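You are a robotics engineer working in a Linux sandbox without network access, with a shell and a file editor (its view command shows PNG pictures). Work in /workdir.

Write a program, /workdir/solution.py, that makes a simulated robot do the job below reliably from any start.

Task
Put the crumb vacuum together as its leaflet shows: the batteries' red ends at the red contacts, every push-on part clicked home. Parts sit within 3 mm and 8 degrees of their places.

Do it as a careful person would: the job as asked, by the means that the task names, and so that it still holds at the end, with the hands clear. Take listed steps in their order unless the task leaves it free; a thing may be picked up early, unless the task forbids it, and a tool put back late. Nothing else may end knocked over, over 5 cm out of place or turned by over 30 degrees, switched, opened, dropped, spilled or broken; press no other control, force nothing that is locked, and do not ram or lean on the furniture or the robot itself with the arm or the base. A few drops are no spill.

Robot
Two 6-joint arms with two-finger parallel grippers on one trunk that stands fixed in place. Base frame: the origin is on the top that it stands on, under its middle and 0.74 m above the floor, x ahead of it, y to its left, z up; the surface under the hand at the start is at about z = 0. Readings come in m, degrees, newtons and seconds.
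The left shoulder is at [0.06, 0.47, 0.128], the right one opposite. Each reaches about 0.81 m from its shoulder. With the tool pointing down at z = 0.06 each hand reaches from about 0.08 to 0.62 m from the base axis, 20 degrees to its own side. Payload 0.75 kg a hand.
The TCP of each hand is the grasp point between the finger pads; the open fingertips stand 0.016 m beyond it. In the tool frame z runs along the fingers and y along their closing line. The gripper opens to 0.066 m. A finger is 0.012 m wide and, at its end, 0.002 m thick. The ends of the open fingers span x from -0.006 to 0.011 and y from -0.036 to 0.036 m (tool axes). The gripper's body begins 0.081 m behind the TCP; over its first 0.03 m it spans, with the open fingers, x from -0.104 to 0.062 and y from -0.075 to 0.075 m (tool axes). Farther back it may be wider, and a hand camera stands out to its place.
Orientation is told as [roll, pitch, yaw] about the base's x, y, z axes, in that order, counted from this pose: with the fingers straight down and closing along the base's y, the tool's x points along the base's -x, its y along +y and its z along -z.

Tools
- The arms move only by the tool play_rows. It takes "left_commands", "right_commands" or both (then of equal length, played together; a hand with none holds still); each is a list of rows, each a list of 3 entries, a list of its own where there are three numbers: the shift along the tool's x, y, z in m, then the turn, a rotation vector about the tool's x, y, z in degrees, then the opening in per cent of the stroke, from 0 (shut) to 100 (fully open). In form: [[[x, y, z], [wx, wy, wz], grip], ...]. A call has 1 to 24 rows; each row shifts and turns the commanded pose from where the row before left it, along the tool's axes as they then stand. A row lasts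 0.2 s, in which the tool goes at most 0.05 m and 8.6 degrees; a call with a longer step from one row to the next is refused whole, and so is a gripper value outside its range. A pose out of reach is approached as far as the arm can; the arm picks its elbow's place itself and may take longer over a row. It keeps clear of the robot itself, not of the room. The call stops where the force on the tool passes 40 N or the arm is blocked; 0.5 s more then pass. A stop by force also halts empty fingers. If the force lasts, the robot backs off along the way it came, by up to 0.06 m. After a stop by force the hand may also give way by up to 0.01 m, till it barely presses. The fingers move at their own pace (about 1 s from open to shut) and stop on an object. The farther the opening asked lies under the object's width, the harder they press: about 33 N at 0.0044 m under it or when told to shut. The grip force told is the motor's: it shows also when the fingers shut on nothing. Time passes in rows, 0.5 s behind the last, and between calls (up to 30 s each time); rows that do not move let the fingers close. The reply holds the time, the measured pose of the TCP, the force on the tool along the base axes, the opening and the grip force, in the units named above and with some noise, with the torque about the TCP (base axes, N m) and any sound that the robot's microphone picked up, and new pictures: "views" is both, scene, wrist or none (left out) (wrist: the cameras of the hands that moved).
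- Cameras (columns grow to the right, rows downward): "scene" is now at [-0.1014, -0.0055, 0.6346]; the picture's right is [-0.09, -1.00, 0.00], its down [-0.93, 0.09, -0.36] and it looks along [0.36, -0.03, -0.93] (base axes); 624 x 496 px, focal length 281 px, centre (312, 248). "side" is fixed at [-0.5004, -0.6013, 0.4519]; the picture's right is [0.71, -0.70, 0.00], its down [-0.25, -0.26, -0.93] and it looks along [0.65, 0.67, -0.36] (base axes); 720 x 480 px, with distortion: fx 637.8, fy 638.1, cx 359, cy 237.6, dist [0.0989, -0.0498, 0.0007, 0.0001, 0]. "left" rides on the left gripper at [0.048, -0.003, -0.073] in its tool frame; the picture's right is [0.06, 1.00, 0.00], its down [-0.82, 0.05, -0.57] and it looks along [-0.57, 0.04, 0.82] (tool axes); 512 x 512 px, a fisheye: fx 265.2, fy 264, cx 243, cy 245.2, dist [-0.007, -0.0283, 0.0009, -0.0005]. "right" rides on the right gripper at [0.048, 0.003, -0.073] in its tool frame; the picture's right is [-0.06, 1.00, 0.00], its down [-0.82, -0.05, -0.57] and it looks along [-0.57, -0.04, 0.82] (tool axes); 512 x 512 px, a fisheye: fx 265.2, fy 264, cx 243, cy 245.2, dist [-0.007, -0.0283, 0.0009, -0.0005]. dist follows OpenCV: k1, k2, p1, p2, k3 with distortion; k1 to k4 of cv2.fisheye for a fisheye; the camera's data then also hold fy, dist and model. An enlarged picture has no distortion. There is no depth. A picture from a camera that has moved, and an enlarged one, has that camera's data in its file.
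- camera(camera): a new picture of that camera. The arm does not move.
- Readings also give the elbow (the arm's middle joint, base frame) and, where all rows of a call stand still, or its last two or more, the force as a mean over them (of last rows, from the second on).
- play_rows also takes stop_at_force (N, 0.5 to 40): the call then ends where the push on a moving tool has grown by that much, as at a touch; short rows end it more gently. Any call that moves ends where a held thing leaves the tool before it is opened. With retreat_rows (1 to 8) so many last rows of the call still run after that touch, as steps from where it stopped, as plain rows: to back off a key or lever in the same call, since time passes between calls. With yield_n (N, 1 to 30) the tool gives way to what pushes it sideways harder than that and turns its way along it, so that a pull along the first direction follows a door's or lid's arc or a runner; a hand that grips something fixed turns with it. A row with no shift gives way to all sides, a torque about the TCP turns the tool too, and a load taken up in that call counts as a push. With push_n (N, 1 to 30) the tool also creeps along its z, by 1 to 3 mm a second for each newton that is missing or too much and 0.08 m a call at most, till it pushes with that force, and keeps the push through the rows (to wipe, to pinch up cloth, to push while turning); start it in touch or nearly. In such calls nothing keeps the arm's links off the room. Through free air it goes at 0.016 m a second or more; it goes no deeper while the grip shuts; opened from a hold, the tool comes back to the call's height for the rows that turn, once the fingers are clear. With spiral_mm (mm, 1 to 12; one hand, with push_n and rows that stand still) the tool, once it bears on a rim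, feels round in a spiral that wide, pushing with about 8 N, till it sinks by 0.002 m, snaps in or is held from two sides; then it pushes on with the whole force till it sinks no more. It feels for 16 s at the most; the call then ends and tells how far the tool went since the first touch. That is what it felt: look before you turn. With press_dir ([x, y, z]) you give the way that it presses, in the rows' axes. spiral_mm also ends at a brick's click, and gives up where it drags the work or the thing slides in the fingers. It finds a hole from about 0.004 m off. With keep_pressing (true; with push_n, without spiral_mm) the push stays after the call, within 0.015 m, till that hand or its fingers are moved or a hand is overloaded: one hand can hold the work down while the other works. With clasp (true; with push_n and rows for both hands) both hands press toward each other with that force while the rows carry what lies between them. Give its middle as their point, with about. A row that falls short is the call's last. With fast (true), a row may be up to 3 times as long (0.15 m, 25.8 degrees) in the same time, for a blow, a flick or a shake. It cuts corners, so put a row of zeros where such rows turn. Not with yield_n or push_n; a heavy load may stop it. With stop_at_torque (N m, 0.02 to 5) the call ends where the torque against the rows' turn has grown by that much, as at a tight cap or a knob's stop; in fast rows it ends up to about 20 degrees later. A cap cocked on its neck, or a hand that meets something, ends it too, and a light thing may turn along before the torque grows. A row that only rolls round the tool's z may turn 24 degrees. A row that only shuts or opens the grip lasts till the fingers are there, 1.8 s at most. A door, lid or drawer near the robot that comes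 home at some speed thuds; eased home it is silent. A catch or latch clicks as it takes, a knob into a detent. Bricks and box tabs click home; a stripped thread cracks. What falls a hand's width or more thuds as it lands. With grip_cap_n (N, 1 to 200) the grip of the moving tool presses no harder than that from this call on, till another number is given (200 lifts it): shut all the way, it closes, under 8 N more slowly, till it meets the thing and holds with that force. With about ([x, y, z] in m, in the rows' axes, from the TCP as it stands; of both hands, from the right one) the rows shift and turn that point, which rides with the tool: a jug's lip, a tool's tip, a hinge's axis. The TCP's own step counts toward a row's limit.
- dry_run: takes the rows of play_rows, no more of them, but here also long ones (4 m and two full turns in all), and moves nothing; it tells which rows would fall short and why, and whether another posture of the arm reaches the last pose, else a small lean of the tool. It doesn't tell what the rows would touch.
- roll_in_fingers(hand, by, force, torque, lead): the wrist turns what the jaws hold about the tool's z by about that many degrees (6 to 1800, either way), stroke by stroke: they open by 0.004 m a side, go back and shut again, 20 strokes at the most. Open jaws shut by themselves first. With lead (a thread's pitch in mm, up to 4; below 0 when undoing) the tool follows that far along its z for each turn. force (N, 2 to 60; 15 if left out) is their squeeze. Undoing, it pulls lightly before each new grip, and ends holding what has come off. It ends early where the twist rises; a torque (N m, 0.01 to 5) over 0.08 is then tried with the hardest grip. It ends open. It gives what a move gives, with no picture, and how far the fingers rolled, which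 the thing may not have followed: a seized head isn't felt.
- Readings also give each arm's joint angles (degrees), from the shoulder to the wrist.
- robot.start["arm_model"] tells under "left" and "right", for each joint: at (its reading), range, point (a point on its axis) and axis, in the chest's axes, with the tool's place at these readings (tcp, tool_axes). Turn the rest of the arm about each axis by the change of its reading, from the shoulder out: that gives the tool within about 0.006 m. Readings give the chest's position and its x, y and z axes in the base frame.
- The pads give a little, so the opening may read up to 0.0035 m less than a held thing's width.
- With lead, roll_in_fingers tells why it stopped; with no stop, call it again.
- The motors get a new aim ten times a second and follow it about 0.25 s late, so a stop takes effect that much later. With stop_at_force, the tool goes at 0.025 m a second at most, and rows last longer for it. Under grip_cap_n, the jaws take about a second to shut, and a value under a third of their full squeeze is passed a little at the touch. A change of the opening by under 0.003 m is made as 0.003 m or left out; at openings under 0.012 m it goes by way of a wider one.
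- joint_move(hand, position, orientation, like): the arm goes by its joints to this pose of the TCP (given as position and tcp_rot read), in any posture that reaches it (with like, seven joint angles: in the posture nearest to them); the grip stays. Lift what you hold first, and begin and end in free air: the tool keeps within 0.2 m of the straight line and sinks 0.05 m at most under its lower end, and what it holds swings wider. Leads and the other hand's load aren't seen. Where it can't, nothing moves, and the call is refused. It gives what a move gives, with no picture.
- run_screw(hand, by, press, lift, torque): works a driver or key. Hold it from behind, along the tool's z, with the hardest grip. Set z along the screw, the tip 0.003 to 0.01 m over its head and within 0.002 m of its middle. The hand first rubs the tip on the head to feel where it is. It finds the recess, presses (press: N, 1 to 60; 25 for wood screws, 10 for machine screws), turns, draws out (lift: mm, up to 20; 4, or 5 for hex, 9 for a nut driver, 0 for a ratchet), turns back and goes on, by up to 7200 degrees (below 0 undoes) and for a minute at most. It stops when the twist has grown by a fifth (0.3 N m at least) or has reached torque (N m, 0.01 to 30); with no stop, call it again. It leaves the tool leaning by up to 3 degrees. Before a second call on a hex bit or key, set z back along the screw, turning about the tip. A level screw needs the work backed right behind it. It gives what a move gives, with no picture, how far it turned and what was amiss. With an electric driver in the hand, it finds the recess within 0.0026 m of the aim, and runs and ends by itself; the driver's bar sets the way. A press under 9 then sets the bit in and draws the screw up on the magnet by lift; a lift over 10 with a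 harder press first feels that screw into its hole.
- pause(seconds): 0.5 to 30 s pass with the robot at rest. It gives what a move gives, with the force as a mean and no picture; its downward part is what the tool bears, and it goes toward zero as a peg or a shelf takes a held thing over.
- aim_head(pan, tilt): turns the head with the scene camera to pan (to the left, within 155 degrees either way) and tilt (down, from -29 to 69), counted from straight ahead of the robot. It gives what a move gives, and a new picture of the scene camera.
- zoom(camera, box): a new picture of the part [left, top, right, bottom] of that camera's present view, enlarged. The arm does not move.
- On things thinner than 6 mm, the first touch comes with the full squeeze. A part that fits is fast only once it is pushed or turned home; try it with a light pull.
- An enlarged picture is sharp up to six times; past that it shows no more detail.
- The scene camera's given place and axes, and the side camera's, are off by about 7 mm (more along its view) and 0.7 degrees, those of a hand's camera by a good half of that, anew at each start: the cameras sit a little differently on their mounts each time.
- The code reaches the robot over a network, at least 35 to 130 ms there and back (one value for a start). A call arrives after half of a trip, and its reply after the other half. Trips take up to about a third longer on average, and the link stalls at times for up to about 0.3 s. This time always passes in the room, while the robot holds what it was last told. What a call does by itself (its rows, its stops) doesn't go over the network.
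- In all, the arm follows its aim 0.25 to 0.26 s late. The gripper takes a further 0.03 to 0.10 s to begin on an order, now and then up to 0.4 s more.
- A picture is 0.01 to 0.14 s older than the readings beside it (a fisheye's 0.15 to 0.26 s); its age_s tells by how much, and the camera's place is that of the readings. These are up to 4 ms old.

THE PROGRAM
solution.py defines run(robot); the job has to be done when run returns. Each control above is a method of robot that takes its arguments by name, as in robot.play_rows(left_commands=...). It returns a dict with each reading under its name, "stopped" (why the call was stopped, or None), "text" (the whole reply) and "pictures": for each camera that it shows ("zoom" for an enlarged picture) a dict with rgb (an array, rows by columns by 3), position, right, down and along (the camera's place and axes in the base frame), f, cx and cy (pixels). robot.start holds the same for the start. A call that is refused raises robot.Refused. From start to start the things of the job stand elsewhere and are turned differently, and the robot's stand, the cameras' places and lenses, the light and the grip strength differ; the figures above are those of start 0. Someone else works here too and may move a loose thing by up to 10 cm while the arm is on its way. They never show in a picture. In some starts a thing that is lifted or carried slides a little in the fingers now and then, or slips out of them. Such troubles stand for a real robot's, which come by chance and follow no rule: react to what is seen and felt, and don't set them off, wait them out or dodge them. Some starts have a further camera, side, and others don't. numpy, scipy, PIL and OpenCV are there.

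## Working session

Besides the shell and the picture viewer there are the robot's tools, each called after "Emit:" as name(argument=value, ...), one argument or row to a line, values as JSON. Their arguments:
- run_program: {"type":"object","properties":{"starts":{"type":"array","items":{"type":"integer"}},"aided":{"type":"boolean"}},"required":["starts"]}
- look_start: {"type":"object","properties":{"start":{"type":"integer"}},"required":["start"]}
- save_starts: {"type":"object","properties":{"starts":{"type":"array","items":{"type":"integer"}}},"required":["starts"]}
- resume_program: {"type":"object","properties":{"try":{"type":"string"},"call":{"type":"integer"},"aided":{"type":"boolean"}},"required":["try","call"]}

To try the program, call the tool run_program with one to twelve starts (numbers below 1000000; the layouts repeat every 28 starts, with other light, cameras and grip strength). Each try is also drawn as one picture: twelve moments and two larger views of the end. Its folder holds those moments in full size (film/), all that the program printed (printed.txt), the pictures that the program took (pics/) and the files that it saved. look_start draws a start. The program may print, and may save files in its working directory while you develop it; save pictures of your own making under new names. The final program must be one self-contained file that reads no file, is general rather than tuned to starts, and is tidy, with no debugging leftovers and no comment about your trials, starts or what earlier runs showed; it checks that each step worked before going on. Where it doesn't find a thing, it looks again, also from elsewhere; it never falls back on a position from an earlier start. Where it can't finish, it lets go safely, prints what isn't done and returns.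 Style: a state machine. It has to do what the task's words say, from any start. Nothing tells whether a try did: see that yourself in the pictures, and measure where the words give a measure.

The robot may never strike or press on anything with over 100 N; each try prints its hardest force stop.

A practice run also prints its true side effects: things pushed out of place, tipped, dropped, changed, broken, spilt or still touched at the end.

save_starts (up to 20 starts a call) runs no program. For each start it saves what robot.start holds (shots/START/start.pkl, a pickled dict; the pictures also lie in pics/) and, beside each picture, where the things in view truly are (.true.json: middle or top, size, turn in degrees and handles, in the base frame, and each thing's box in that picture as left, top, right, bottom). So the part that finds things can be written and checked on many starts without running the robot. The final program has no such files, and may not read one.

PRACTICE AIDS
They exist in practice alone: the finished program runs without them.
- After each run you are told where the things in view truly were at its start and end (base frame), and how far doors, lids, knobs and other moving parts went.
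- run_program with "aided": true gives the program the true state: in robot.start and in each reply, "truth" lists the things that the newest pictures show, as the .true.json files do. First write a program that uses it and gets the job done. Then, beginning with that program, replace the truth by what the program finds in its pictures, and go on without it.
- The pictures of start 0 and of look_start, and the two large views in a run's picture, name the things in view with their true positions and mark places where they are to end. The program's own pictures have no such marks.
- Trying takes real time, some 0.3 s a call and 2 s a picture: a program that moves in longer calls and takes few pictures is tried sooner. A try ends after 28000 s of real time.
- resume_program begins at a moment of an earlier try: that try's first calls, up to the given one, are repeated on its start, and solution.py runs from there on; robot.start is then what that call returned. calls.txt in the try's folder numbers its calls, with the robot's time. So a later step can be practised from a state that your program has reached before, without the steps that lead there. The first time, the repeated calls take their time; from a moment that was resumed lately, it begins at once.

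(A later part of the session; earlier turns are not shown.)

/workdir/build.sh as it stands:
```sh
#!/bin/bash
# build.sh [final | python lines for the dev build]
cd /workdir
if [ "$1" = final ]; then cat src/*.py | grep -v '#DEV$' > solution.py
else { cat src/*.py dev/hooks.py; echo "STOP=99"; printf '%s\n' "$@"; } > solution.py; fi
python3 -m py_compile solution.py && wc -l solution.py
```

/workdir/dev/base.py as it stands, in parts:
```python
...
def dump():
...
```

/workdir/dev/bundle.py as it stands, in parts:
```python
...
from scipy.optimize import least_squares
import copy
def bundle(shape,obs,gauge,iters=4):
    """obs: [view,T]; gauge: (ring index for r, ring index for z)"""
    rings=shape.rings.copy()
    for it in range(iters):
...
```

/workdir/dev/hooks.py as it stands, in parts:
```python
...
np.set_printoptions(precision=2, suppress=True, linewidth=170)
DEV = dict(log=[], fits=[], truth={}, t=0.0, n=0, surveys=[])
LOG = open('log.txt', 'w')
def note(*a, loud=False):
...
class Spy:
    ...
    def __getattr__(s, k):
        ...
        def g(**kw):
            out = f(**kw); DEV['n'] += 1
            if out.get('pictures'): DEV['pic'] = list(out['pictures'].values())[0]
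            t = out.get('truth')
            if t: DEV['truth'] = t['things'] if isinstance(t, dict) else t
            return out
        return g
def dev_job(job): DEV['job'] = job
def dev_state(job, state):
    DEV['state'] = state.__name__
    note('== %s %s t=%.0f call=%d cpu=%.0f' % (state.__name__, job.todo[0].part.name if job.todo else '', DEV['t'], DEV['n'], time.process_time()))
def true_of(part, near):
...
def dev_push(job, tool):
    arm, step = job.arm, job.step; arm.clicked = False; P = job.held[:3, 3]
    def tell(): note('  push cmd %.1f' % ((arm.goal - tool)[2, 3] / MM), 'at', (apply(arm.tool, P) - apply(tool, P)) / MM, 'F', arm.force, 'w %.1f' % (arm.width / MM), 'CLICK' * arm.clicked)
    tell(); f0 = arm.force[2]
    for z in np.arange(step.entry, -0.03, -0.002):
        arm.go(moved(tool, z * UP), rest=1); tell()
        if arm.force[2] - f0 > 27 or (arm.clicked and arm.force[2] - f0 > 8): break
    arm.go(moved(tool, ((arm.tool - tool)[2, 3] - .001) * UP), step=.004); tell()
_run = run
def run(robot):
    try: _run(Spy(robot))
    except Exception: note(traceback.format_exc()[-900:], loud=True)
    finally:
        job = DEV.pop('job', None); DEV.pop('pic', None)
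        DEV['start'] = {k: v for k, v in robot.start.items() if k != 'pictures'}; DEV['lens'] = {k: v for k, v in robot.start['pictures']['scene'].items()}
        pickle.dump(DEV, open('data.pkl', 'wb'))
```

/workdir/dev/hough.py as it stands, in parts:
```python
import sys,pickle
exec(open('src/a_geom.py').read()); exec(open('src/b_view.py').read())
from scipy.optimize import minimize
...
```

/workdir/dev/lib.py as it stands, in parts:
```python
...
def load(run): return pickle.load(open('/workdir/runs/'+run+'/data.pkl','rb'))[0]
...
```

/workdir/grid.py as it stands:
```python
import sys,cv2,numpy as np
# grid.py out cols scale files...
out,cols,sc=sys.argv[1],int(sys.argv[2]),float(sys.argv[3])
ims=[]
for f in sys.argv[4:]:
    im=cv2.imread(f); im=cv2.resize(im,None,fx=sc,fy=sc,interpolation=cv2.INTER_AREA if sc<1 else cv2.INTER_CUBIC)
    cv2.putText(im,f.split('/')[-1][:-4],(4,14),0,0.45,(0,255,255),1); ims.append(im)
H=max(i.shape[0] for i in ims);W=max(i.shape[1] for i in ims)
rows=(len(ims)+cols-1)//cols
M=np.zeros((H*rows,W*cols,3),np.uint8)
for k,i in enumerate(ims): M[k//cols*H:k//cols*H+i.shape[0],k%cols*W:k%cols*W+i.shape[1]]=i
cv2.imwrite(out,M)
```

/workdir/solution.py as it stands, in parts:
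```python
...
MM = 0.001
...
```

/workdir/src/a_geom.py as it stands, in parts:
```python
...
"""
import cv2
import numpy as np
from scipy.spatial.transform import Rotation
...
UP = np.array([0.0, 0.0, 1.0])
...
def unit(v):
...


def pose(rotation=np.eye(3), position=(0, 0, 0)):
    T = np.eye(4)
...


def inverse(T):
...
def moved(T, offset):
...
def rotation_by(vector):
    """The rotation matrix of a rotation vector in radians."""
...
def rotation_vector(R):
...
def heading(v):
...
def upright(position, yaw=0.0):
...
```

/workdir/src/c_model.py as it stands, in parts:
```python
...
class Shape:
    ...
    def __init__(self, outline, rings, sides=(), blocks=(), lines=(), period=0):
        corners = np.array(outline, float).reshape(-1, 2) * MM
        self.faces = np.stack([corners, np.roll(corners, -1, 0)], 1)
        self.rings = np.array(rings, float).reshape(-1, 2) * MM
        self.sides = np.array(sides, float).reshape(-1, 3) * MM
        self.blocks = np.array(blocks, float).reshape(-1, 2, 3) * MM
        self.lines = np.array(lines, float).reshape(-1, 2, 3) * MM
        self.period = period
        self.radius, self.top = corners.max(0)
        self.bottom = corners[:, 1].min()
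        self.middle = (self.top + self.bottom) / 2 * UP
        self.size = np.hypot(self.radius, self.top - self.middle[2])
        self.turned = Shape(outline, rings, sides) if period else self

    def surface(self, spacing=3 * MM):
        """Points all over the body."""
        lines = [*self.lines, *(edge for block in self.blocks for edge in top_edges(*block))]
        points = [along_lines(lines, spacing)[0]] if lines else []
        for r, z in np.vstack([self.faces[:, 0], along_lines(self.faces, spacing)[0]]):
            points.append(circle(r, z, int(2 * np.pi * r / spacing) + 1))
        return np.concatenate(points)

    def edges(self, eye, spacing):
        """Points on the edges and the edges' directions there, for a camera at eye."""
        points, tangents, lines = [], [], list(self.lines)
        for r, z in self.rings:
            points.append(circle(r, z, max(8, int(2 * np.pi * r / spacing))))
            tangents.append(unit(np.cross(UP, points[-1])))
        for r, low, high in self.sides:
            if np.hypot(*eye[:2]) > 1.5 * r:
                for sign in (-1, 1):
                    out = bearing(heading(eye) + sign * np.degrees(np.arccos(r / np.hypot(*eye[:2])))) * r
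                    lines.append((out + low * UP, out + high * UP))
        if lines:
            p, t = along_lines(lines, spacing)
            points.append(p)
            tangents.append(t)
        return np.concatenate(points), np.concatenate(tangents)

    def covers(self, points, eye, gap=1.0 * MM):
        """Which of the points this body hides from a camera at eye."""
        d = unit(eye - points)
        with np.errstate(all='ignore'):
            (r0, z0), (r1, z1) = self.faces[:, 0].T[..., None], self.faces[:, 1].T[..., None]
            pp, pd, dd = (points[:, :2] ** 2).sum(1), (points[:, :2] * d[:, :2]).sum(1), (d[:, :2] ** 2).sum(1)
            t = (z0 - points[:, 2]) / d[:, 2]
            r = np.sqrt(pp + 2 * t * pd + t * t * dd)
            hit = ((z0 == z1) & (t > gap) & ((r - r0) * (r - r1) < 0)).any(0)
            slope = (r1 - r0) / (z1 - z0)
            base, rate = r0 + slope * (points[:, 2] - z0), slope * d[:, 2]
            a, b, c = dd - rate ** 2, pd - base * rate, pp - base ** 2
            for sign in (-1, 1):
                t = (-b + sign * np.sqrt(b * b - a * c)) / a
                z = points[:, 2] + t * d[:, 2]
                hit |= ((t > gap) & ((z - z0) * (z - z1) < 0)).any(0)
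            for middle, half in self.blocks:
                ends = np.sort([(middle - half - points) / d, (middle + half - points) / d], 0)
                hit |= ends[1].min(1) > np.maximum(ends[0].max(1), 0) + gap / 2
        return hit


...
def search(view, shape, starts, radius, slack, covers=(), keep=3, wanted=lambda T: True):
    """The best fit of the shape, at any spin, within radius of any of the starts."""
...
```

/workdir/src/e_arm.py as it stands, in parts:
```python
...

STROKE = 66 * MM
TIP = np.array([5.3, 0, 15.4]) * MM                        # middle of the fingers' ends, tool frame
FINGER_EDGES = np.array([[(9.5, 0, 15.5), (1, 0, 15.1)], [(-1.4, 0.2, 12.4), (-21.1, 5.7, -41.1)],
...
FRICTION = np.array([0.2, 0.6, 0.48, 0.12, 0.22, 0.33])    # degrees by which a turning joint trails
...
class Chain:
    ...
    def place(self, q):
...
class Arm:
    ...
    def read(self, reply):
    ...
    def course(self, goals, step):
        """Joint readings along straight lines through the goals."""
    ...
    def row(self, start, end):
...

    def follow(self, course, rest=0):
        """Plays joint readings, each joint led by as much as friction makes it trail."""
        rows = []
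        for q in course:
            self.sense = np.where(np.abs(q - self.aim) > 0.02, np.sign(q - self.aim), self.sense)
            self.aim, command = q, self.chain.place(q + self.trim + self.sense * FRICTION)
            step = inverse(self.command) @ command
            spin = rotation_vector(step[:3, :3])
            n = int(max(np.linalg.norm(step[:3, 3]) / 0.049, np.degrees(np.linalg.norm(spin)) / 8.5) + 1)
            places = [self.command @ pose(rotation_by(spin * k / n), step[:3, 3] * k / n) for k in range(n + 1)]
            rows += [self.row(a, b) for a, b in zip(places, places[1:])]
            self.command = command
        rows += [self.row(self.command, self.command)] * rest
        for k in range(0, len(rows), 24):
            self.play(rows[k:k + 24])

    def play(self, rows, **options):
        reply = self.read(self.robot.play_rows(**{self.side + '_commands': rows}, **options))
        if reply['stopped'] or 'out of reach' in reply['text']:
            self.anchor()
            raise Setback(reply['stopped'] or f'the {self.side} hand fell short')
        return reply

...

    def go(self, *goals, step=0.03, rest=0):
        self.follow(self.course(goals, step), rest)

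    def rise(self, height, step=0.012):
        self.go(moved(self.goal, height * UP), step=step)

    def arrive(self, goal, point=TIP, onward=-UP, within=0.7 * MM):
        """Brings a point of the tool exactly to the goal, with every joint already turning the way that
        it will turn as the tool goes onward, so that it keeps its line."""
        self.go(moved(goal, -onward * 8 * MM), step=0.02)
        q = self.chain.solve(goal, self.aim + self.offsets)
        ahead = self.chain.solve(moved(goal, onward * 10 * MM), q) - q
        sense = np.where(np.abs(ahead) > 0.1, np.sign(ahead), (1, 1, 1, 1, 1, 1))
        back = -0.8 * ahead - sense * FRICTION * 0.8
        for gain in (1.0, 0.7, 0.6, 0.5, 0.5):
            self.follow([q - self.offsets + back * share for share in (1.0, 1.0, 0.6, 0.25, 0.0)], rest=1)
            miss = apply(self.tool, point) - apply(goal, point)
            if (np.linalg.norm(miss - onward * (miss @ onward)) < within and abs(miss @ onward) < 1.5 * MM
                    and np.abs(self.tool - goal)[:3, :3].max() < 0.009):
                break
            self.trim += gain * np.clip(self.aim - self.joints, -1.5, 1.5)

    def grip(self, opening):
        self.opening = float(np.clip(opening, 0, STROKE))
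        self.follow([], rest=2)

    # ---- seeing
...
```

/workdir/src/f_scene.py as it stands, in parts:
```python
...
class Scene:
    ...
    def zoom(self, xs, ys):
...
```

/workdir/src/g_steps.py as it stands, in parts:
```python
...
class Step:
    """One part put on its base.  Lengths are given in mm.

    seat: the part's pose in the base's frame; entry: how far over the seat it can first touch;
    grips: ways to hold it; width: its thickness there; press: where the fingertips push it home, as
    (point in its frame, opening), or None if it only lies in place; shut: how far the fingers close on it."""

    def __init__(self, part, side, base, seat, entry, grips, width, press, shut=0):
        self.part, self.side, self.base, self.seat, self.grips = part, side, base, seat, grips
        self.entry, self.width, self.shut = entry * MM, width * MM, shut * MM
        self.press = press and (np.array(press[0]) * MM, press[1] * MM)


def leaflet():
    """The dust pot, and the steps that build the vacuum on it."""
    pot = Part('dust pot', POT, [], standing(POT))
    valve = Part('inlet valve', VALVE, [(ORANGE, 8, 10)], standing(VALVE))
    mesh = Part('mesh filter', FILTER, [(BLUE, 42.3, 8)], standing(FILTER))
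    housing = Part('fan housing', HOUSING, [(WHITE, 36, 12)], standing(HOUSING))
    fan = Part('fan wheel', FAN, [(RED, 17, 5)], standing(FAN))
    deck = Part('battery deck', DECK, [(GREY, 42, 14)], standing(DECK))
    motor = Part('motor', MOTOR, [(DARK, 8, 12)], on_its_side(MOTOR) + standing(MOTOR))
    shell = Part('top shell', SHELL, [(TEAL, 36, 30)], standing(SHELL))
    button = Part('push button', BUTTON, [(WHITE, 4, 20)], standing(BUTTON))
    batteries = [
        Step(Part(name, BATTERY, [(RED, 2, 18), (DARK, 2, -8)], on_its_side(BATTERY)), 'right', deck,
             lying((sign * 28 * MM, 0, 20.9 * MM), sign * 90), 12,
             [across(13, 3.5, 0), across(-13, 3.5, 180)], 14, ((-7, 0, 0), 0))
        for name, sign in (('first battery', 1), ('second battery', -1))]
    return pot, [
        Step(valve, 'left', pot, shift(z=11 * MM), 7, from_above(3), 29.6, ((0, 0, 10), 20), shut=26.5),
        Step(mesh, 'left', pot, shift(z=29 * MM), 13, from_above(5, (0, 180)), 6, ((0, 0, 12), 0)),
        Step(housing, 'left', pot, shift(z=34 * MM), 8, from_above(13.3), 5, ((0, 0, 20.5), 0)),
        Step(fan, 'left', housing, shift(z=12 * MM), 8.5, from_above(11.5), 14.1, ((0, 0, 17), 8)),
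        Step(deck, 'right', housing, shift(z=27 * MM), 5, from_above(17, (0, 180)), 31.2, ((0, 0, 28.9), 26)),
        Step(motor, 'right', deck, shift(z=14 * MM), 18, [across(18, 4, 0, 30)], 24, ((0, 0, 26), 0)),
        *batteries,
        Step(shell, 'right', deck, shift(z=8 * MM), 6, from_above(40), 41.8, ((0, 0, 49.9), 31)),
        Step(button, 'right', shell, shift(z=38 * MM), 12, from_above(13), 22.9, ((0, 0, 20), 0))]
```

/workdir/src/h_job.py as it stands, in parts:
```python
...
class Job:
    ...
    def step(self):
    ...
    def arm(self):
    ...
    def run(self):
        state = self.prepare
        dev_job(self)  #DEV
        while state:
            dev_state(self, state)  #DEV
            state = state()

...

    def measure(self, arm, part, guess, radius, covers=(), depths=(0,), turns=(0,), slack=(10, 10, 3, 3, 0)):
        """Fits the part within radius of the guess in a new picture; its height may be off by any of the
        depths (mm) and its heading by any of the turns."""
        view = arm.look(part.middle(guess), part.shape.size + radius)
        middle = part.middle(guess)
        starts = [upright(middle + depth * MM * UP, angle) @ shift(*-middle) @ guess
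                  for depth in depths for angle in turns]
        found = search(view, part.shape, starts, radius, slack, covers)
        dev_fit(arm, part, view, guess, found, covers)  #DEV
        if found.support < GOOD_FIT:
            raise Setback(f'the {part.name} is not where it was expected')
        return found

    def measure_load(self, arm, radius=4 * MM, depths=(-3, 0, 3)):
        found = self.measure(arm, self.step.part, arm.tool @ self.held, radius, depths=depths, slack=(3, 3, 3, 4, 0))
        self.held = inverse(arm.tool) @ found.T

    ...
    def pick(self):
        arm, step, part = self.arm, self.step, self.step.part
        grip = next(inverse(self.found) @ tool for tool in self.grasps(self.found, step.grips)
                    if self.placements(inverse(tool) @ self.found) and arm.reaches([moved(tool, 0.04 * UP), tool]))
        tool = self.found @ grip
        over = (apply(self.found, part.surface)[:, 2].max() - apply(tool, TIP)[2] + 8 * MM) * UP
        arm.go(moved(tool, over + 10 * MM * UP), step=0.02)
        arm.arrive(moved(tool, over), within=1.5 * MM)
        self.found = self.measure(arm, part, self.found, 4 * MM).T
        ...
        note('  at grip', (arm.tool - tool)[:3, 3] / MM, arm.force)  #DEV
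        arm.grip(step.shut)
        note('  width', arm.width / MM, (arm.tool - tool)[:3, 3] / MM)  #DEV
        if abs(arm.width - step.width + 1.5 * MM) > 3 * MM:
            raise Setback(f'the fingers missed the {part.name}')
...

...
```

```bash
cd /workdir; cat runs/013_start1/calls.txt | tail -22 | tr '\n' ';'; grep "==" runs/013_start1/log.txt; python3 - <<'E'
p='dev/hooks.py'; s=open(p).read()
s=s.replace('''def dev_job(job): DEV['job'] = job
''','''RESUME = None
def dev_pack(x, job):
    if isinstance(x, Part): return ('#part', x.name)
    if isinstance(x, Step): return ('#step', x.part.name)
    if isinstance(x, dict): return ('#dict', [(dev_pack(k, job), dev_pack(v, job)) for k, v in x.items()])
    if isinstance(x, (list, tuple)): return type(x)(dev_pack(v, job) for v in x)
    return x.copy() if isinstance(x, np.ndarray) else x
def dev_unpack(x, parts, steps):
    if isinstance(x, tuple) and len(x) == 2 and isinstance(x[0], str) and x[0][:1] == '#':
        if x[0] == '#dict': return {dev_unpack(k, parts, steps): dev_unpack(v, parts, steps) for k, v in x[1]}
        return (parts if x[0] == '#part' else steps)[x[1]]
    if isinstance(x, (list, tuple)): return type(x)(dev_unpack(v, parts, steps) for v in x)
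    return x
def dev_snapshot(job, state):
    keep = lambda o, skip: dev_pack({k: v for k, v in vars(o).items() if k not in skip}, job)
    return dict(state=state.__name__, call=DEV['n'], t=DEV['t'], job=keep(job, ('robot', 'scene', 'arms')), scene=keep(job.scene, ('robot', 'lens', 'views')),
                arms={s: keep(a, ('robot', 'chain', 'lens')) for s, a in job.arms.items()}, parts={n: keep(p, ('name', 'shape', 'rests', 'patches', 'surface')) for n, p in DEV['parts'].items()})
def dev_job(job, state):
    DEV['job'] = job; steps = {s.part.name: s for s in job.todo}; parts = DEV['parts'] = {n: s.part for n, s in steps.items()}; parts[job.pot.name] = job.pot
    if RESUME is None: return state
    snap = RESUME['snap']; put = lambda o, d: vars(o).update(dev_unpack(d, parts, steps))
    put(job, snap['job']); put(job.scene, snap['scene']); DEV['n'], DEV['t'] = snap['call'], snap['t']
    for s, d in snap['arms'].items(): put(job.arms[s], d)
    for n, d in snap['parts'].items(): put(parts[n], d)
    return getattr(job, snap['state'])
''')
s=s.replace('''    DEV['state'] = state.__name__
''','''    DEV['state'] = state.__name__; DEV['snaps'].append(dev_snapshot(job, state))
''')
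s=s.replace("surveys=[])","surveys=[], snaps=[])")
s=s.replace("out = f(**kw); DEV['n'] += 1","out = f(**kw); DEV['n'] += k != 'dry_run'")
s=s.replace("note('== %s %s t=%.0f call=%d cpu=%.0f' % (state","note('== [%d] %s %s t=%.0f call=%d cpu=%.0f' % (len(DEV['snaps']) - 1, state")
a=s.index("_run = run")
s=s[:a]+'''_run = run
def run(robot):
    spy = Spy(robot)
    if RESUME: spy.start = RESUME['start']
    start = dict(spy.start); start['pictures'] = {k: dict(p, rgb=np.zeros_like(p['rgb'])) for k, p in start['pictures'].items() if k != 'side'}
    try: _run(spy)
    except Exception: note(traceback.format_exc()[-600:], loud=True)
    finally:
        for k in ('job', 'pic', 'parts'): DEV.pop(k, None)
        DEV['start'] = start
        pickle.dump(DEV, open('data.pkl', 'wb'))
'''
open(p,'w').write(s)
p='src/h_job.py'; s=open(p).read()
s=s.replace("        dev_job(self)  #DEV","        state = dev_job(self, state)  #DEV")
s=s.replace("        arm.grip(step.shut)\n","        arm.grip(0, step.squeeze)\n")
open(p,'w').write(s)
p='src/g_steps.py'; s=open(p).read()
s=s.replace("press, shut=0):","press, squeeze=200):").replace("self.entry, self.width, self.shut = entry * MM, width * MM, shut * MM","self.entry, self.width, self.squeeze = entry * MM, width * MM, squeeze")
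s=s.replace("shut=26.5","squeeze=6").replace("shut: how far the fingers close on it.","squeeze: the hardest grip on it in N.")
open(p,'w').write(s)
p='src/e_arm.py'; s=open(p).read()
s=s.replace('''    def grip(self, opening):
        self.opening = float(np.clip(opening, 0, STROKE))
        self.follow([], rest=2)
''','''    def grip(self, opening, squeeze=200):
        self.opening = float(np.clip(opening, 0, STROKE))
        self.play([self.row(self.command, self.command)] * 2, grip_cap_n=squeeze)
''')
open(p,'w').write(s)
E
cat > resume.py <<'E'
# resume.py run snapshot [python lines]: builds a dev solution that resumes there
import sys,pickle,glob,zlib,base64,subprocess
run=glob.glob('/workdir/runs/%s*'%sys.argv[1]); assert len(run)==1,run
d=pickle.load(open(run[0]+'/data.pkl','rb')); snap=d['snaps'][int(sys.argv[2])]
blob=base64.b64encode(zlib.compress(pickle.dumps(dict(snap=snap,start=d['start'])))).decode()
open('/workdir/v/resume.txt','w').write("import zlib,base64\nRESUME=pickle.loads(zlib.decompress(base64.b64decode('%s')))\n"%blob)
subprocess.run(['/workdir/build.sh']+sys.argv[3:]); open('/workdir/solution.py','a').write(open('/workdir/v/resume.txt').read())
print('try',run[0].split('/')[-1],'call',snap['call'],snap['state'],'t',snap['t'])
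E
./build.sh "STOP=5"
```

```text
29 50.3 s dry_run;30 51.0 s play_rows;31 53.6 s play_rows;32 53.7 s zoom;33 55.0 s play_rows;34 55.3 s dry_run;35 56.0 s play_rows;36 58.2 s play_rows;37 58.3 s zoom;38 58.9 s dry_run;39 59.8 s play_rows;40 60.6 s play_rows;41 62.4 s play_rows;42 64.1 s play_rows;43 64.2 s zoom;44 65.0 s play_rows;45 66.8 s play_rows;46 68.5 s play_rows;47 70.3 s play_rows;48 71.4 s play_rows;49 73.0 s play_rows;50 73.8 s joint_move;== prepare inlet valve t=0 call=0 cpu=0
== survey inlet valve t=15 call=12 cpu=1
== calibrate inlet valve t=15 call=15 cpu=20
== locate inlet valve t=54 call=32 cpu=22
== pick inlet valve t=58 call=37 cpu=23
1341 solution.py
```

Emit:
run_program(
  starts=[1],
  aided=true,
)

```text
start 1: the program ran to its end; ended at 71 s after 47 calls; force stops 0; side effects: cv valve is still touched; picture: runs/014_start1/film.png
truly, at the start (base frame, m): dust pot middle [0.191, -0.01, 0.021], turned 162.0 degrees; mesh filter middle [0.223, 0.183, 0.01], turned -92.0 degrees; fan wheel middle [0.071, 0.31, 0.013], turned -70.0 degrees; small motor middle [0.077, -0.274, 0.016], turned -128.0 degrees; red-tipped battery middle [0.111, -0.14, 0.011], turned -94.0 degrees; red-tipped battery middle [0.108, -0.19, 0.011], turned -94.0 degrees; inlet valve middle [0.093, 0.185, 0.009], turned -92.0 degrees; fan housing middle [0.246, 0.317, 0.02], turned -106.0 degrees; battery deck middle [0.244, -0.176, 0.019], turned -94.0 degrees; top shell middle [0.236, -0.3, 0.029], turned -94.0 degrees; push button middle [-0.001, -0.24, 0.01], turned 156.0 degrees; crumb vacuum leaflet middle [0.483, 0.022, 0.133], turned -101.0 degrees; green parts tray middle [0.18, -0.234, 0.011], turned -94.0 degrees; green parts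 tray middle [0.165, 0.248, 0.007], turned -92.0 degrees; yellow cloth middle [0.319, -0.551, 0.019], its own corners [[0.415, -0.625, 0.001], [0.371, -0.531, 0.001], [0.205, -0.461, 0.001], [0.344, -0.548, 0.047]], 27% lying open
truly, at the end (base frame, m): dust pot middle [0.191, -0.01, 0.021], turned 162.0 degrees; mesh filter middle [0.223, 0.183, 0.01], turned -92.0 degrees; fan wheel middle [0.071, 0.31, 0.013], turned -70.0 degrees; small motor middle [0.077, -0.274, 0.016], turned -128.0 degrees; red-tipped battery middle [0.111, -0.14, 0.011], turned -94.0 degrees; red-tipped battery middle [0.108, -0.19, 0.011], turned -94.0 degrees; inlet valve middle [0.093, 0.187, 0.009], turned -92.0 degrees; fan housing middle [0.246, 0.317, 0.02], turned -106.0 degrees; battery deck middle [0.244, -0.176, 0.019], turned -94.0 degrees; top shell middle [0.236, -0.3, 0.029], turned -94.0 degrees; push button middle [-0.001, -0.24, 0.01], turned 156.0 degrees; green parts tray middle [0.165, 0.248, 0.007], turned -92.0 degrees; yellow cloth middle [0.319, -0.551, 0.019], its own corners [[0.415, -0.625, 0.001], [0.371, -0.531, 0.001], [0.205, -0.461, 0.001], [0.344, -0.548, 0.047]], 27% lying open; green parts tray middle [0.18, -0.234, 0.011], turned -94.0 degrees; crumb vacuum leaflet middle [0.483, 0.022, 0.133], turned -101.0 degrees; green duster middle [0.298, 0.554, 0.013], its own corners [[0.252, 0.494, 0.006], [0.265, 0.502, 0.013], [0.239, 0.519, 0.007], [0.295, 0.487, 0.013]], 29% lying open
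Traceback (most recent call last):
  File "solution.py", line 1334, in run
    try: _run(spy)
         ~~~~^^^^^
  File "solution.py", line 1252, in run
    Job(robot).run()
    ~~~~~~~~~~~~~~^^
  File "solution.py", line 1017, in run
    state = state()
  File "solution.py", line 1203, in pick
    raise Setback(f'the fingers missed the {part.name}')
<run_path>.Setback: the fingers missed the inlet valve
```

```bash
cd /workdir; grep -A8 "pick" runs/014_start1/log.txt | head -8; tail -8 runs/014_start1/calls.txt | tr '\n' ';'; sed -i "s/DEV\['n'\] += k != 'dry_run'/DEV['n'] += 1/" dev/hooks.py
cat > solution.py <<'E'
def run(robot):
    Z=[0,0,0]
    def go(g,n=2,**k):
        r=robot.play_rows(left_commands=[[Z,Z,g/.66]]*n,**k); print(g,k,'w %.1f f %.1f'%(r['left_gripper_width']*1000,r['left_gripper_force']),r['stopped'],r['time'])
        robot.zoom(camera='left',box=[160,100,330,270]); return r
    go(39.6); go(0,grip_cap_n=2); go(0,5); go(0,grip_cap_n=4); go(0,grip_cap_n=8); go(0,grip_cap_n=16); go(0,grip_cap_n=200); go(39.6); go(27); go(24); go(39.6)
E
```

```text
== [4] pick inlet valve t=59 call=32 cpu=23
  fit#5 inlet valve sup 0.89 n 455 at [ 96.17 185.98   9.75] d [0.13 0.05 0.57] tilt 0.3 true [ 93. 185.   9.] 0
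  at grip [0.4  0.06 0.36] [ 1.7 -1.2  3.3]
  width 24.4 [-0.12  1.56 -0.65]
Traceback (most recent call last):
  File "solution.py", line 1334, in run
    try: _run(spy)
         ~~~~^^^^^
40 61.8 s play_rows;41 63.5 s play_rows;42 65.3 s play_rows;43 65.4 s zoom;44 66.2 s play_rows;45 68.0 s play_rows;46 69.1 s play_rows;47 71.3 s play_rows;
```

Emit:
resume_program(
  try="014_start1",
  call=46,
)

```text
start 1: the program ran to its end; ended at 83 s after 22 calls; force stops 0; side effects: none; picture: runs/015_start1/film.png
truly, at the start (base frame, m): dust pot middle [0.191, -0.01, 0.021], turned 162.0 degrees; mesh filter middle [0.223, 0.183, 0.01], turned -92.0 degrees; fan wheel middle [0.071, 0.31, 0.013], turned -70.0 degrees; small motor middle [0.077, -0.274, 0.016], turned -128.0 degrees; red-tipped battery middle [0.111, -0.14, 0.011], turned -94.0 degrees; red-tipped battery middle [0.108, -0.19, 0.011], turned -94.0 degrees; inlet valve middle [0.093, 0.185, 0.009], turned -92.0 degrees; fan housing middle [0.246, 0.317, 0.02], turned -106.0 degrees; battery deck middle [0.244, -0.176, 0.019], turned -94.0 degrees; top shell middle [0.236, -0.3, 0.029], turned -94.0 degrees; push button middle [-0.001, -0.24, 0.01], turned 156.0 degrees; crumb vacuum leaflet middle [0.483, 0.022, 0.133], turned -101.0 degrees; green parts tray middle [0.18, -0.234, 0.011], turned -94.0 degrees; green parts tray middle [0.165, 0.248, 0.007], turned -92.0 degrees; yellow cloth middle [0.319, -0.551, 0.019], its own corners [[0.415, -0.625, 0.001], [0.371, -0.531, 0.001], [0.205, -0.461, 0.001], [0.344, -0.548, 0.047]], 27% lying open
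truly, at the end (base frame, m): dust pot middle [0.191, -0.01, 0.021], turned 162.0 degrees; mesh filter middle [0.223, 0.183, 0.01], turned -92.0 degrees; fan wheel middle [0.071, 0.31, 0.013], turned -70.0 degrees; small motor middle [0.077, -0.274, 0.016], turned -128.0 degrees; red-tipped battery middle [0.111, -0.14, 0.011], turned -94.0 degrees; red-tipped battery middle [0.108, -0.19, 0.011], turned -94.0 degrees; inlet valve middle [0.093, 0.187, 0.009], turned -92.0 degrees; fan housing middle [0.246, 0.317, 0.02], turned -106.0 degrees; battery deck middle [0.244, -0.176, 0.019], turned -94.0 degrees; top shell middle [0.236, -0.3, 0.029], turned -94.0 degrees; push button middle [-0.001, -0.24, 0.01], turned 156.0 degrees; green parts tray middle [0.165, 0.248, 0.007], turned -92.0 degrees; yellow cloth middle [0.319, -0.551, 0.019], its own corners [[0.415, -0.625, 0.001], [0.371, -0.531, 0.001], [0.205, -0.461, 0.001], [0.344, -0.548, 0.047]], 27% lying open; green parts tray middle [0.18, -0.234, 0.011], turned -94.0 degrees; crumb vacuum leaflet middle [0.483, 0.022, 0.133], turned -101.0 degrees; green duster middle [0.298, 0.554, 0.013], its own corners [[0.252, 0.494, 0.006], [0.265, 0.502, 0.013], [0.239, 0.519, 0.007], [0.295, 0.487, 0.013]], 29% lying open
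39.6 {} w 40.0 f 0.0 None 70.1
0 {'grip_cap_n': 2} w 27.5 f 2.2 None 71.9
0 {} w 27.5 f 1.9 None 73.5
0 {'grip_cap_n': 4} w 26.7 f 2.3 None 75.0
0 {'grip_cap_n': 8} w 25.2 f 5.5 None 76.0
0 {'grip_cap_n': 16} w 21.5 f 13.5 None 77.0
0 {'grip_cap_n': 200} w 19.4 f 26.4 None 78.0
39.6 {} w 39.4 f 0.0 None 79.4
27 {} w 27.0 f 1.7 stopped in row 2 (left hand): the held thing left the tool; the commanded pose is now the measured one 80.8
24 {} w 24.6 f 5.1 None 82.0
39.6 {} w 39.7 f 0.0 None 83.2
```

```bash
cd /workdir; python3 grid.py v/a.png 4 0.7 $(ls runs/015_start1/pics/*zoom.png | tail -11 | sed -n '1p;2p;4p;5p;6p;7p;9p;10p')
```

```text
(no output)
```

View /workdir/v/a.png

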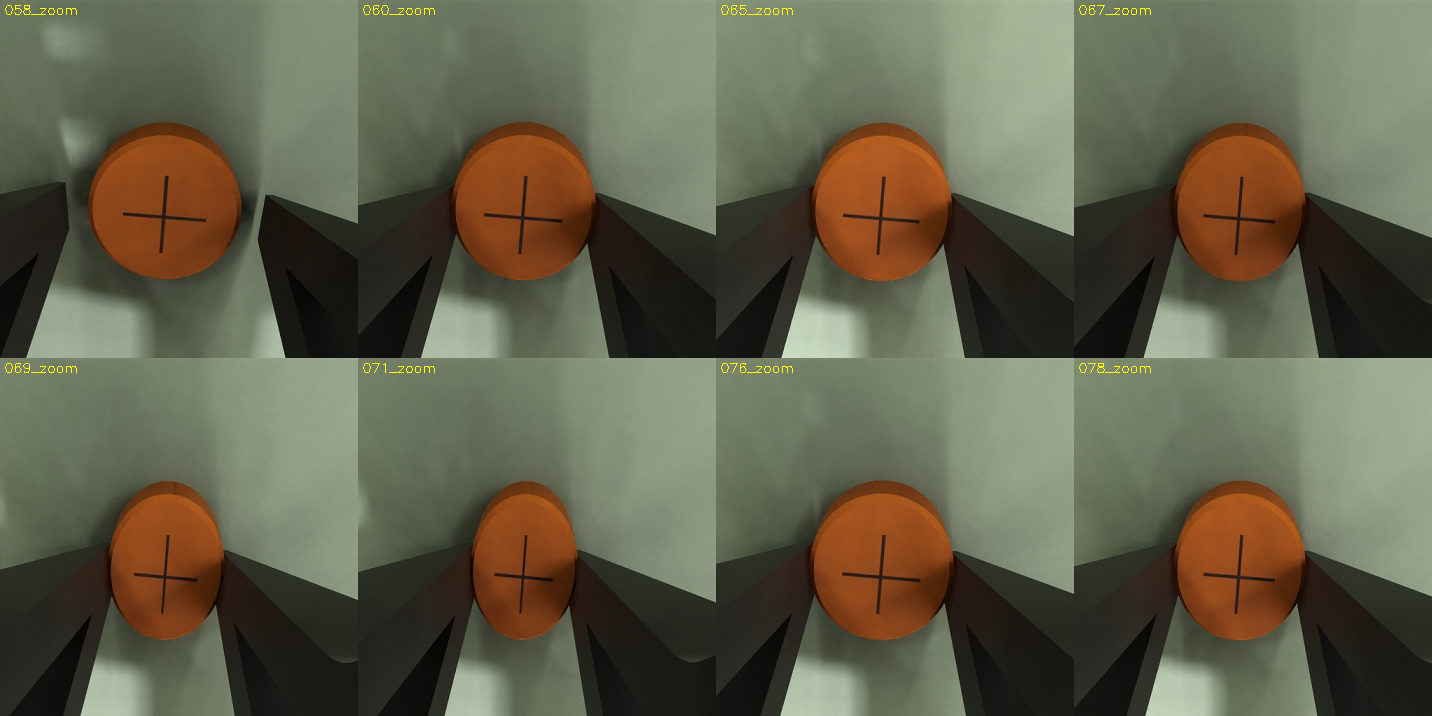

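```bash
cd /workdir; python3 - <<'E'
p='src/c_model.py'; s=open(p).read()
s=s.replace('''        self.period = period
''','''        self.period, self.stretch = period, np.ones(3)
''')
s=s.replace('''    def surface(self, spacing=3 * MM):''','''    def squashed(self, share):
        """The same shape pressed to this share of its width along its y."""
        shape = copy.copy(self)
        shape.stretch, shape.turned = np.array([1, share, 1]), shape
        return shape

    def surface(self, spacing=3 * MM):''')
s=s.replace('''        points, tangents, lines = [], [], list(self.lines)
''','''        eye, points, tangents, lines = eye / self.stretch, [], [], list(self.lines)
''')
s=s.replace('''            tangents.append(t)
        return np.concatenate(points), np.concatenate(tangents)
''','''            tangents.append(t)
        return np.concatenate(points) * self.stretch, np.concatenate(tangents) * self.stretch
''')
s=s.replace('''        d = unit(eye - points)
''','''        points, d = points / self.stretch, unit((eye - points) / self.stretch)
''')
open(p,'w').write(s)
p='src/a_geom.py'; s=open(p).read()
s=s.replace('import cv2\n','import copy\n\nimport cv2\n')
open(p,'w').write(s)
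p='src/e_arm.py'; s=open(p).read()
a=s.index("    def follow(self"); b=s.index("    def play(self")
s=s[:a]+'''    def rows_to(self, q):
        """Rows that take the commanded pose to these joint angles."""
        command = self.chain.place(q)
        step = inverse(self.command) @ command
        spin = rotation_vector(step[:3, :3])
        n = int(max(np.linalg.norm(step[:3, 3]) / 0.049, np.degrees(np.linalg.norm(spin)) / 8.5) + 1)
        places = [self.command @ pose(rotation_by(spin * k / n), step[:3, 3] * k / n) for k in range(n + 1)]
        self.command = command
        return [self.row(a, b) for a, b in zip(places, places[1:])]

    def follow(self, course, stay=False):
        """Plays joint readings, each joint led by as much as friction makes it trail.  Where the arm is
        to stay, the lead ends once it is there, or it would creep on."""
        rows = []
        for q in list(course) + [course[-1]] * 2 * stay:
            self.sense = np.where(np.abs(q - self.aim) > 0.02, np.sign(q - self.aim), self.sense)
            self.aim = q
            rows += self.rows_to(q + self.trim + self.sense * FRICTION)
        if stay:
            rows += self.rows_to(self.aim + self.trim)
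        for k in range(0, len(rows), 24):
            self.play(rows[k:k + 24])

'''+s[b:]
s=s.replace('''    def go(self, *goals, step=0.03, rest=0):
        self.follow(self.course(goals, step), rest)''','''    def go(self, *goals, step=0.03, stay=False):
        self.follow(self.course(goals, step), stay)''')
s=s.replace("(1.0, 1.0, 0.6, 0.25, 0.0)], rest=1)","(1.0, 1.0, 0.6, 0.25, 0.0)], stay=True)")
s=s.replace("        self.go(moved(self.goal, height * UP), step=step)","        self.go(moved(self.goal, height * UP), step=step, stay=True)")
open(p,'w').write(s)
p='src/h_job.py'; s=open(p).read()
s=s.replace("rest=1","stay=True")
s=s.replace("def measure(self, arm, part, guess, radius, covers=(), depths=(0,), turns=(0,), slack=(10, 10, 3, 3, 0)):","def measure(self, arm, part, guess, radius, covers=(), depths=(0,), turns=(0,), slack=(10, 10, 3, 3, 0),\n                shape=None):")
s=s.replace("found = search(view, part.shape, starts, radius, slack, covers)","found = search(view, shape or part.shape, starts, radius, slack, covers)")
s=s.replace('''        found = self.measure(arm, self.step.part, arm.tool @ self.held, radius, depths=depths, slack=(3, 3, 3, 4, 0))
''','''        step, shape = self.step, self.step.part.shape
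        if step.squeeze < FULL_SQUEEZE:
            shape = shape.squashed(arm.width / step.width)
            self.held = self.held @ upright((0, 0, 0), heading(inverse(self.held)[:, 0]))
        found = self.measure(arm, step.part, arm.tool @ self.held, radius, depths=depths, slack=(3, 3, 3, 4, 0),
                             shape=shape)
''')
s=s.replace("if abs(arm.width - step.width + 1.5 * MM) > 3 * MM:","if not step.width - 5 * MM < arm.width < step.width + 1.5 * MM:")
open(p,'w').write(s)
p='src/g_steps.py'; s=open(p).read()
s=s.replace("squeeze=200","squeeze=FULL_SQUEEZE").replace("squeeze=6","squeeze=3")
open(p,'w').write(s)
p='src/e_arm.py'; s=open(p).read()
s=s.replace("squeeze=200","squeeze=FULL_SQUEEZE").replace("STROKE = 66 * MM\n","STROKE, FULL_SQUEEZE = 66 * MM, 200\n")
open(p,'w').write(s)
p='dev/hooks.py'; s=open(p).read()
s=s.replace("arm.go(moved(tool, z * UP), rest=1)","arm.go(moved(tool, z * UP))")
open(p,'w').write(s)
E
python3 - <<'E'
import pickle
d=pickle.load(open('/workdir/runs/014_start1/data.pkl','rb'))
for s in d['snaps']: 
    if s['state']=='pick': s['call']=37
pickle.dump(d,open('/workdir/runs/014_start1/data.pkl','wb'))
E
sed -n 36,38p runs/014_start1/calls.txt; python3 resume.py 014 4 STOP=5
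```

```text
36 59.2 s play_rows
37 59.3 s zoom
38 59.8 s dry_run
1362 solution.py
try 014_start1 call 37 pick t 59.2
```

Emit:
resume_program(
  try="014_start1",
  call=37,
  aided=true,
)

```text
start 1: the program ran to its end; ended at 74 s after 10 calls; force stops 0; side effects: cv valve is still touched; picture: runs/016_start1/film.png
truly, at the start (base frame, m): dust pot middle [0.191, -0.01, 0.021], turned 162.0 degrees; mesh filter middle [0.223, 0.183, 0.01], turned -92.0 degrees; fan wheel middle [0.071, 0.31, 0.013], turned -70.0 degrees; small motor middle [0.077, -0.274, 0.016], turned -128.0 degrees; red-tipped battery middle [0.111, -0.14, 0.011], turned -94.0 degrees; red-tipped battery middle [0.108, -0.19, 0.011], turned -94.0 degrees; inlet valve middle [0.093, 0.185, 0.009], turned -92.0 degrees; fan housing middle [0.246, 0.317, 0.02], turned -106.0 degrees; battery deck middle [0.244, -0.176, 0.019], turned -94.0 degrees; top shell middle [0.236, -0.3, 0.029], turned -94.0 degrees; push button middle [-0.001, -0.24, 0.01], turned 156.0 degrees; crumb vacuum leaflet middle [0.483, 0.022, 0.133], turned -101.0 degrees; green parts tray middle [0.18, -0.234, 0.011], turned -94.0 degrees; green parts tray middle [0.165, 0.248, 0.007], turned -92.0 degrees; yellow cloth middle [0.319, -0.551, 0.019], its own corners [[0.415, -0.625, 0.001], [0.371, -0.531, 0.001], [0.205, -0.461, 0.001], [0.344, -0.548, 0.047]], 27% lying open
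truly, at the end (base frame, m): dust pot middle [0.191, -0.01, 0.021], turned 162.0 degrees; mesh filter middle [0.223, 0.183, 0.01], turned -92.0 degrees; fan wheel middle [0.071, 0.31, 0.013], turned -70.0 degrees; small motor middle [0.077, -0.274, 0.016], turned -128.0 degrees; red-tipped battery middle [0.111, -0.14, 0.011], turned -94.0 degrees; red-tipped battery middle [0.108, -0.19, 0.011], turned -94.0 degrees; inlet valve middle [0.093, 0.185, 0.009], turned -93.0 degrees; fan housing middle [0.246, 0.317, 0.02], turned -106.0 degrees; battery deck middle [0.244, -0.176, 0.019], turned -94.0 degrees; top shell middle [0.236, -0.3, 0.029], turned -94.0 degrees; push button middle [-0.001, -0.24, 0.01], turned 156.0 degrees; green parts tray middle [0.165, 0.248, 0.007], turned -92.0 degrees; yellow cloth middle [0.319, -0.551, 0.019], its own corners [[0.415, -0.625, 0.001], [0.371, -0.531, 0.001], [0.205, -0.461, 0.001], [0.344, -0.548, 0.047]], 27% lying open; green parts tray middle [0.18, -0.234, 0.011], turned -94.0 degrees; crumb vacuum leaflet middle [0.483, 0.022, 0.133], turned -101.0 degrees; green duster middle [0.298, 0.554, 0.013], its own corners [[0.252, 0.494, 0.006], [0.265, 0.502, 0.013], [0.239, 0.519, 0.007], [0.295, 0.487, 0.013]], 29% lying open
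Traceback (most recent call last):
  File "solution.py", line 1355, in run
    try: _run(spy)
         ~~~~^^^^^
  File "solution.py", line 1273, in run
    Job(robot).run()
    ~~~~~~~~~~~~~~^^
  File "solution.py", line 1032, in run
    state = state()
  File "solution.py", line 1224, in pick
    raise Setback(f'the fingers missed the {part.name}')
<run_path>.Setback: the fingers missed the inlet valve
```

```bash
cd /workdir; head -5 runs/016_start1/log.txt; tail -3 runs/016_start1/calls.txt; cat runs/015_start1/calls.txt | tail -22 | head -5
```

```text
== [0] pick inlet valve t=59 call=37 cpu=1
  fit#0 inlet valve sup 0.89 n 455 at [ 96.23 185.9    9.83] d [ 0.2  -0.02  0.65] tilt 0.3 true [ 93. 185.   9.] 0
  at grip [ 0.34 -0.96  0.28] [-0.1 -1.  -2.3]
  width 24.1 [ 0.36 -1.86  0.49]
Traceback (most recent call last):
45 69.6 s play_rows
46 71.2 s play_rows
47 73.6 s play_rows
47 70.1 s play_rows
48 70.1 s zoom
49 71.9 s play_rows
50 71.9 s zoom
51 73.5 s play_rows
```

```bash
cd /workdir; cat > dev/jl.py <<'E'
exec(open('/workdir/dev/lib.py').read())
np.set_printoptions(precision=2,suppress=True,linewidth=170)
d=pickle.load(open(glob.glob('/workdir/runs/%s*/data.pkl'%sys.argv[1])[0],'rb')); t0,t1=float(sys.argv[2]),float(sys.argv[3]); last=None
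for side,t,c,q,F,M,w,st in d['log']:
    if c is not None and t0<=t<=t1:
        print(side[0],'%.1f'%t,st,'lag',c-q,'dq',q-(q if last is None else last),'F',F,'w%.1f'%(w*1000)); last=q
E
python3 dev/jl.py 016 0 100;  python3 dev/jl.py 014 59 100
```

```text
l 60.9 pick lag [ 0.13  0.13 -0.15 -0.19 -0.37  0.11] dq [0. 0. 0. 0. 0. 0.] F [ 1.4 -0.7  2.7] w66.1
l 61.6 pick lag [-0.08  0.09 -0.01  0.06 -0.44 -0.16] dq [ 0.21  0.3   0.03 -0.25 -0.36  0.27] F [ 1.  -0.2  3. ] w66.1
l 63.8 pick lag [-0.19 -0.7  -0.62  0.09  0.07 -0.47] dq [-0.09  1.24  0.77  0.08 -1.99  0.  ] F [ 0.6 -1.  -2.2] w66.1
l 66.0 pick lag [-0.15 -0.8  -0.36 -0.01 -0.23 -0.08] dq [-0.24  0.   -0.58  0.18  0.38 -0.86] F [-0.7  1.  -1.5] w66.1
l 67.4 pick lag [-0.3  -1.15 -0.65  0.07 -0.33 -0.33] dq [-0.43 -0.31 -0.38  0.66  0.69 -0.86] F [-1.2  0.7 -5.9] w40.0
l 69.6 pick lag [ 0.03 -0.62 -0.5  -0.16 -0.16 -0.12] dq [-0.13  1.16  0.94  0.11 -2.08  0.12] F [-0.1  2.  -2.1] w40.0
l 71.2 pick lag [-0.03 -0.84 -0.36 -0.14 -0.09 -0.2 ] dq [ 0.06  1.3   0.39 -0.02 -1.68  0.08] F [-0.1 -1.  -2.3] w40.0
l 73.6 pick lag [-0.02 -0.84 -0.3  -0.2   0.05 -0.16] dq [-0.01  0.   -0.06  0.05 -0.14 -0.04] F [ 0.8 -2.9 -0.7] w24.1
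l 59.2 locate lag [-0.34  0.05 -0.27  0.16 -0.28 -0.9 ] dq [0. 0. 0. 0. 0. 0.] F [ 1.2 -1.7  2. ] w66.1
l 61.0 pick lag [ 0.03  0.13 -0.08 -0.07 -0.43 -0.06] dq [ 0.51  3.76  0.3  -0.37 -4.3   0.9 ] F [ 0.7 -1.2  3. ] w66.1
l 61.8 pick lag [-0.05  0.1  -0.1   0.04 -0.26 -0.12] dq [ 0.08  0.28  0.19 -0.11 -0.59  0.06] F [ 1.3 -0.7  3.2] w66.1
l 63.5 pick lag [ 0.01  0.02 -0.18  0.14  0.08  0.01] dq [-0.06  1.15  0.71  0.13 -2.04 -0.1 ] F [ 0.8 -0.8  3.5] w66.1
l 65.3 pick lag [ 0.03 -0.1   0.06 -0.09 -0.22 -0.14] dq [-0.2   0.13 -0.59  0.24  0.59 -0.17] F [-1.3 -1.5  3.6] w66.1
l 66.2 pick lag [-0.54 -1.14 -0.82  0.5  -0.3  -0.73] dq [-0.21 -0.23 -0.25  0.03  0.88 -0.84] F [-0.5 -0.9 -4.3] w40.0
l 68.0 pick lag [ 0.21 -0.01 -0.01 -0.06 -0.3   0.2 ] dq [-0.35  1.17  0.76  0.56 -2.14 -0.27] F [ 0.8 -0.5  2.2] w40.0
l 69.1 pick lag [ 0.18 -0.06  0.02 -0.04 -0.28  0.15] dq [ 0.02  1.13  0.5  -0.02 -1.63  0.05] F [ 1.7 -1.2  3.3] w40.0
l 71.3 pick lag [ 0.15 -0.14 -0.14 -0.09 -0.36  0.14] dq [0.04 0.08 0.16 0.05 0.08 0.  ] F [0.7 3.2 3.3] w24.4
```

```bash
cd /workdir; python3 - <<'E'
p='src/g_steps.py'; s=open(p).read()
s=s.replace("press, squeeze=FULL_SQUEEZE):","press, shut=0):").replace("self.entry, self.width, self.squeeze = entry * MM, width * MM, squeeze","self.entry, self.width, self.shut = entry * MM, width * MM, shut * MM")
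s=s.replace("squeeze=3","shut=25").replace("squeeze: the hardest grip on it in N.","shut: how far the fingers close on it, if it is soft.")
open(p,'w').write(s)
p='src/e_arm.py'; s=open(p).read()
s=s.replace(", squeeze=FULL_SQUEEZE","").replace("STROKE, FULL_SQUEEZE = 66 * MM, 200\n","STROKE = 66 * MM\n").replace(", grip_cap_n=squeeze","")
open(p,'w').write(s)
p='src/h_job.py'; s=open(p).read()
s=s.replace("if step.squeeze < FULL_SQUEEZE:","if step.shut:").replace("arm.grip(0, step.squeeze)","arm.grip(step.shut)").replace("step.width - 5 * MM < arm.width","step.width - 6 * MM < arm.width")
open(p,'w').write(s)
E
python3 resume.py 014 4 STOP=5
```

```text
1362 solution.py
try 014_start1 call 37 pick t 59.2
```

Emit:
resume_program(
  try="014_start1",
  call=37,
  aided=true,
)

```text
start 1: the program ran to its end; ended at 122 s after 51 calls; force stops 0; side effects: none; picture: runs/017_start1/film.png
truly, at the start (base frame, m): dust pot middle [0.191, -0.01, 0.021], turned 162.0 degrees; mesh filter middle [0.223, 0.183, 0.01], turned -92.0 degrees; fan wheel middle [0.071, 0.31, 0.013], turned -70.0 degrees; small motor middle [0.077, -0.274, 0.016], turned -128.0 degrees; red-tipped battery middle [0.111, -0.14, 0.011], turned -94.0 degrees; red-tipped battery middle [0.108, -0.19, 0.011], turned -94.0 degrees; inlet valve middle [0.093, 0.185, 0.009], turned -92.0 degrees; fan housing middle [0.246, 0.317, 0.02], turned -106.0 degrees; battery deck middle [0.244, -0.176, 0.019], turned -94.0 degrees; top shell middle [0.236, -0.3, 0.029], turned -94.0 degrees; push button middle [-0.001, -0.24, 0.01], turned 156.0 degrees; crumb vacuum leaflet middle [0.483, 0.022, 0.133], turned -101.0 degrees; green parts tray middle [0.18, -0.234, 0.011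], turned -94.0 degrees; green parts tray middle [0.165, 0.248, 0.007], turned -92.0 degrees; yellow cloth middle [0.319, -0.551, 0.019], its own corners [[0.415, -0.625, 0.001], [0.371, -0.531, 0.001], [0.205, -0.461, 0.001], [0.344, -0.548, 0.047]], 27% lying open
truly, at the end (base frame, m): dust pot middle [0.19, -0.007, 0.021], turned 162.0 degrees; mesh filter middle [0.223, 0.183, 0.01], turned -92.0 degrees; fan wheel middle [0.071, 0.31, 0.013], turned -70.0 degrees; small motor middle [0.077, -0.274, 0.016], turned -128.0 degrees; red-tipped battery middle [0.111, -0.14, 0.011], turned -94.0 degrees; red-tipped battery middle [0.108, -0.19, 0.011], turned -94.0 degrees; inlet valve middle [0.192, -0.012, 0.02], turned -83.0 degrees; fan housing middle [0.246, 0.317, 0.02], turned -106.0 degrees; battery deck middle [0.244, -0.176, 0.019], turned -94.0 degrees; top shell middle [0.236, -0.3, 0.029], turned -94.0 degrees; push button middle [-0.001, -0.24, 0.01], turned 156.0 degrees; green parts tray middle [0.18, -0.234, 0.011], turned -94.0 degrees; yellow cloth middle [0.319, -0.551, 0.019], its own corners [[0.415, -0.625, 0.001], [0.371, -0.531, 0.001], [0.205, -0.461, 0.001], [0.344, -0.548, 0.047]], 27% lying open; green parts tray middle [0.165, 0.248, 0.007], turned -92.0 degrees; crumb vacuum leaflet middle [0.483, 0.022, 0.133], turned -101.0 degrees
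Traceback (most recent call last):
  File "solution.py", line 1355, in run
    try: _run(spy)
         ~~~~^^^^^
  File "solution.py", line 1273, in run
    Job(robot).run()
    ~~~~~~~~~~~~~~^^
  File "solution.py", line 1032, in run
    state = state()
  File "solution.py", line 1266, in check
    found = self.measure(arm, step.part, self.goal, 6 * MM, self.built(arm, step.part), (0, 4, 8), slack=(5, 5, 5, 5, 0))
  File "solution.py", line 1091, in measure
    raise Setback(f'the {part.name} is not where it was expected')
<run_path>.Setback: the inlet valve is not where it was expected
```

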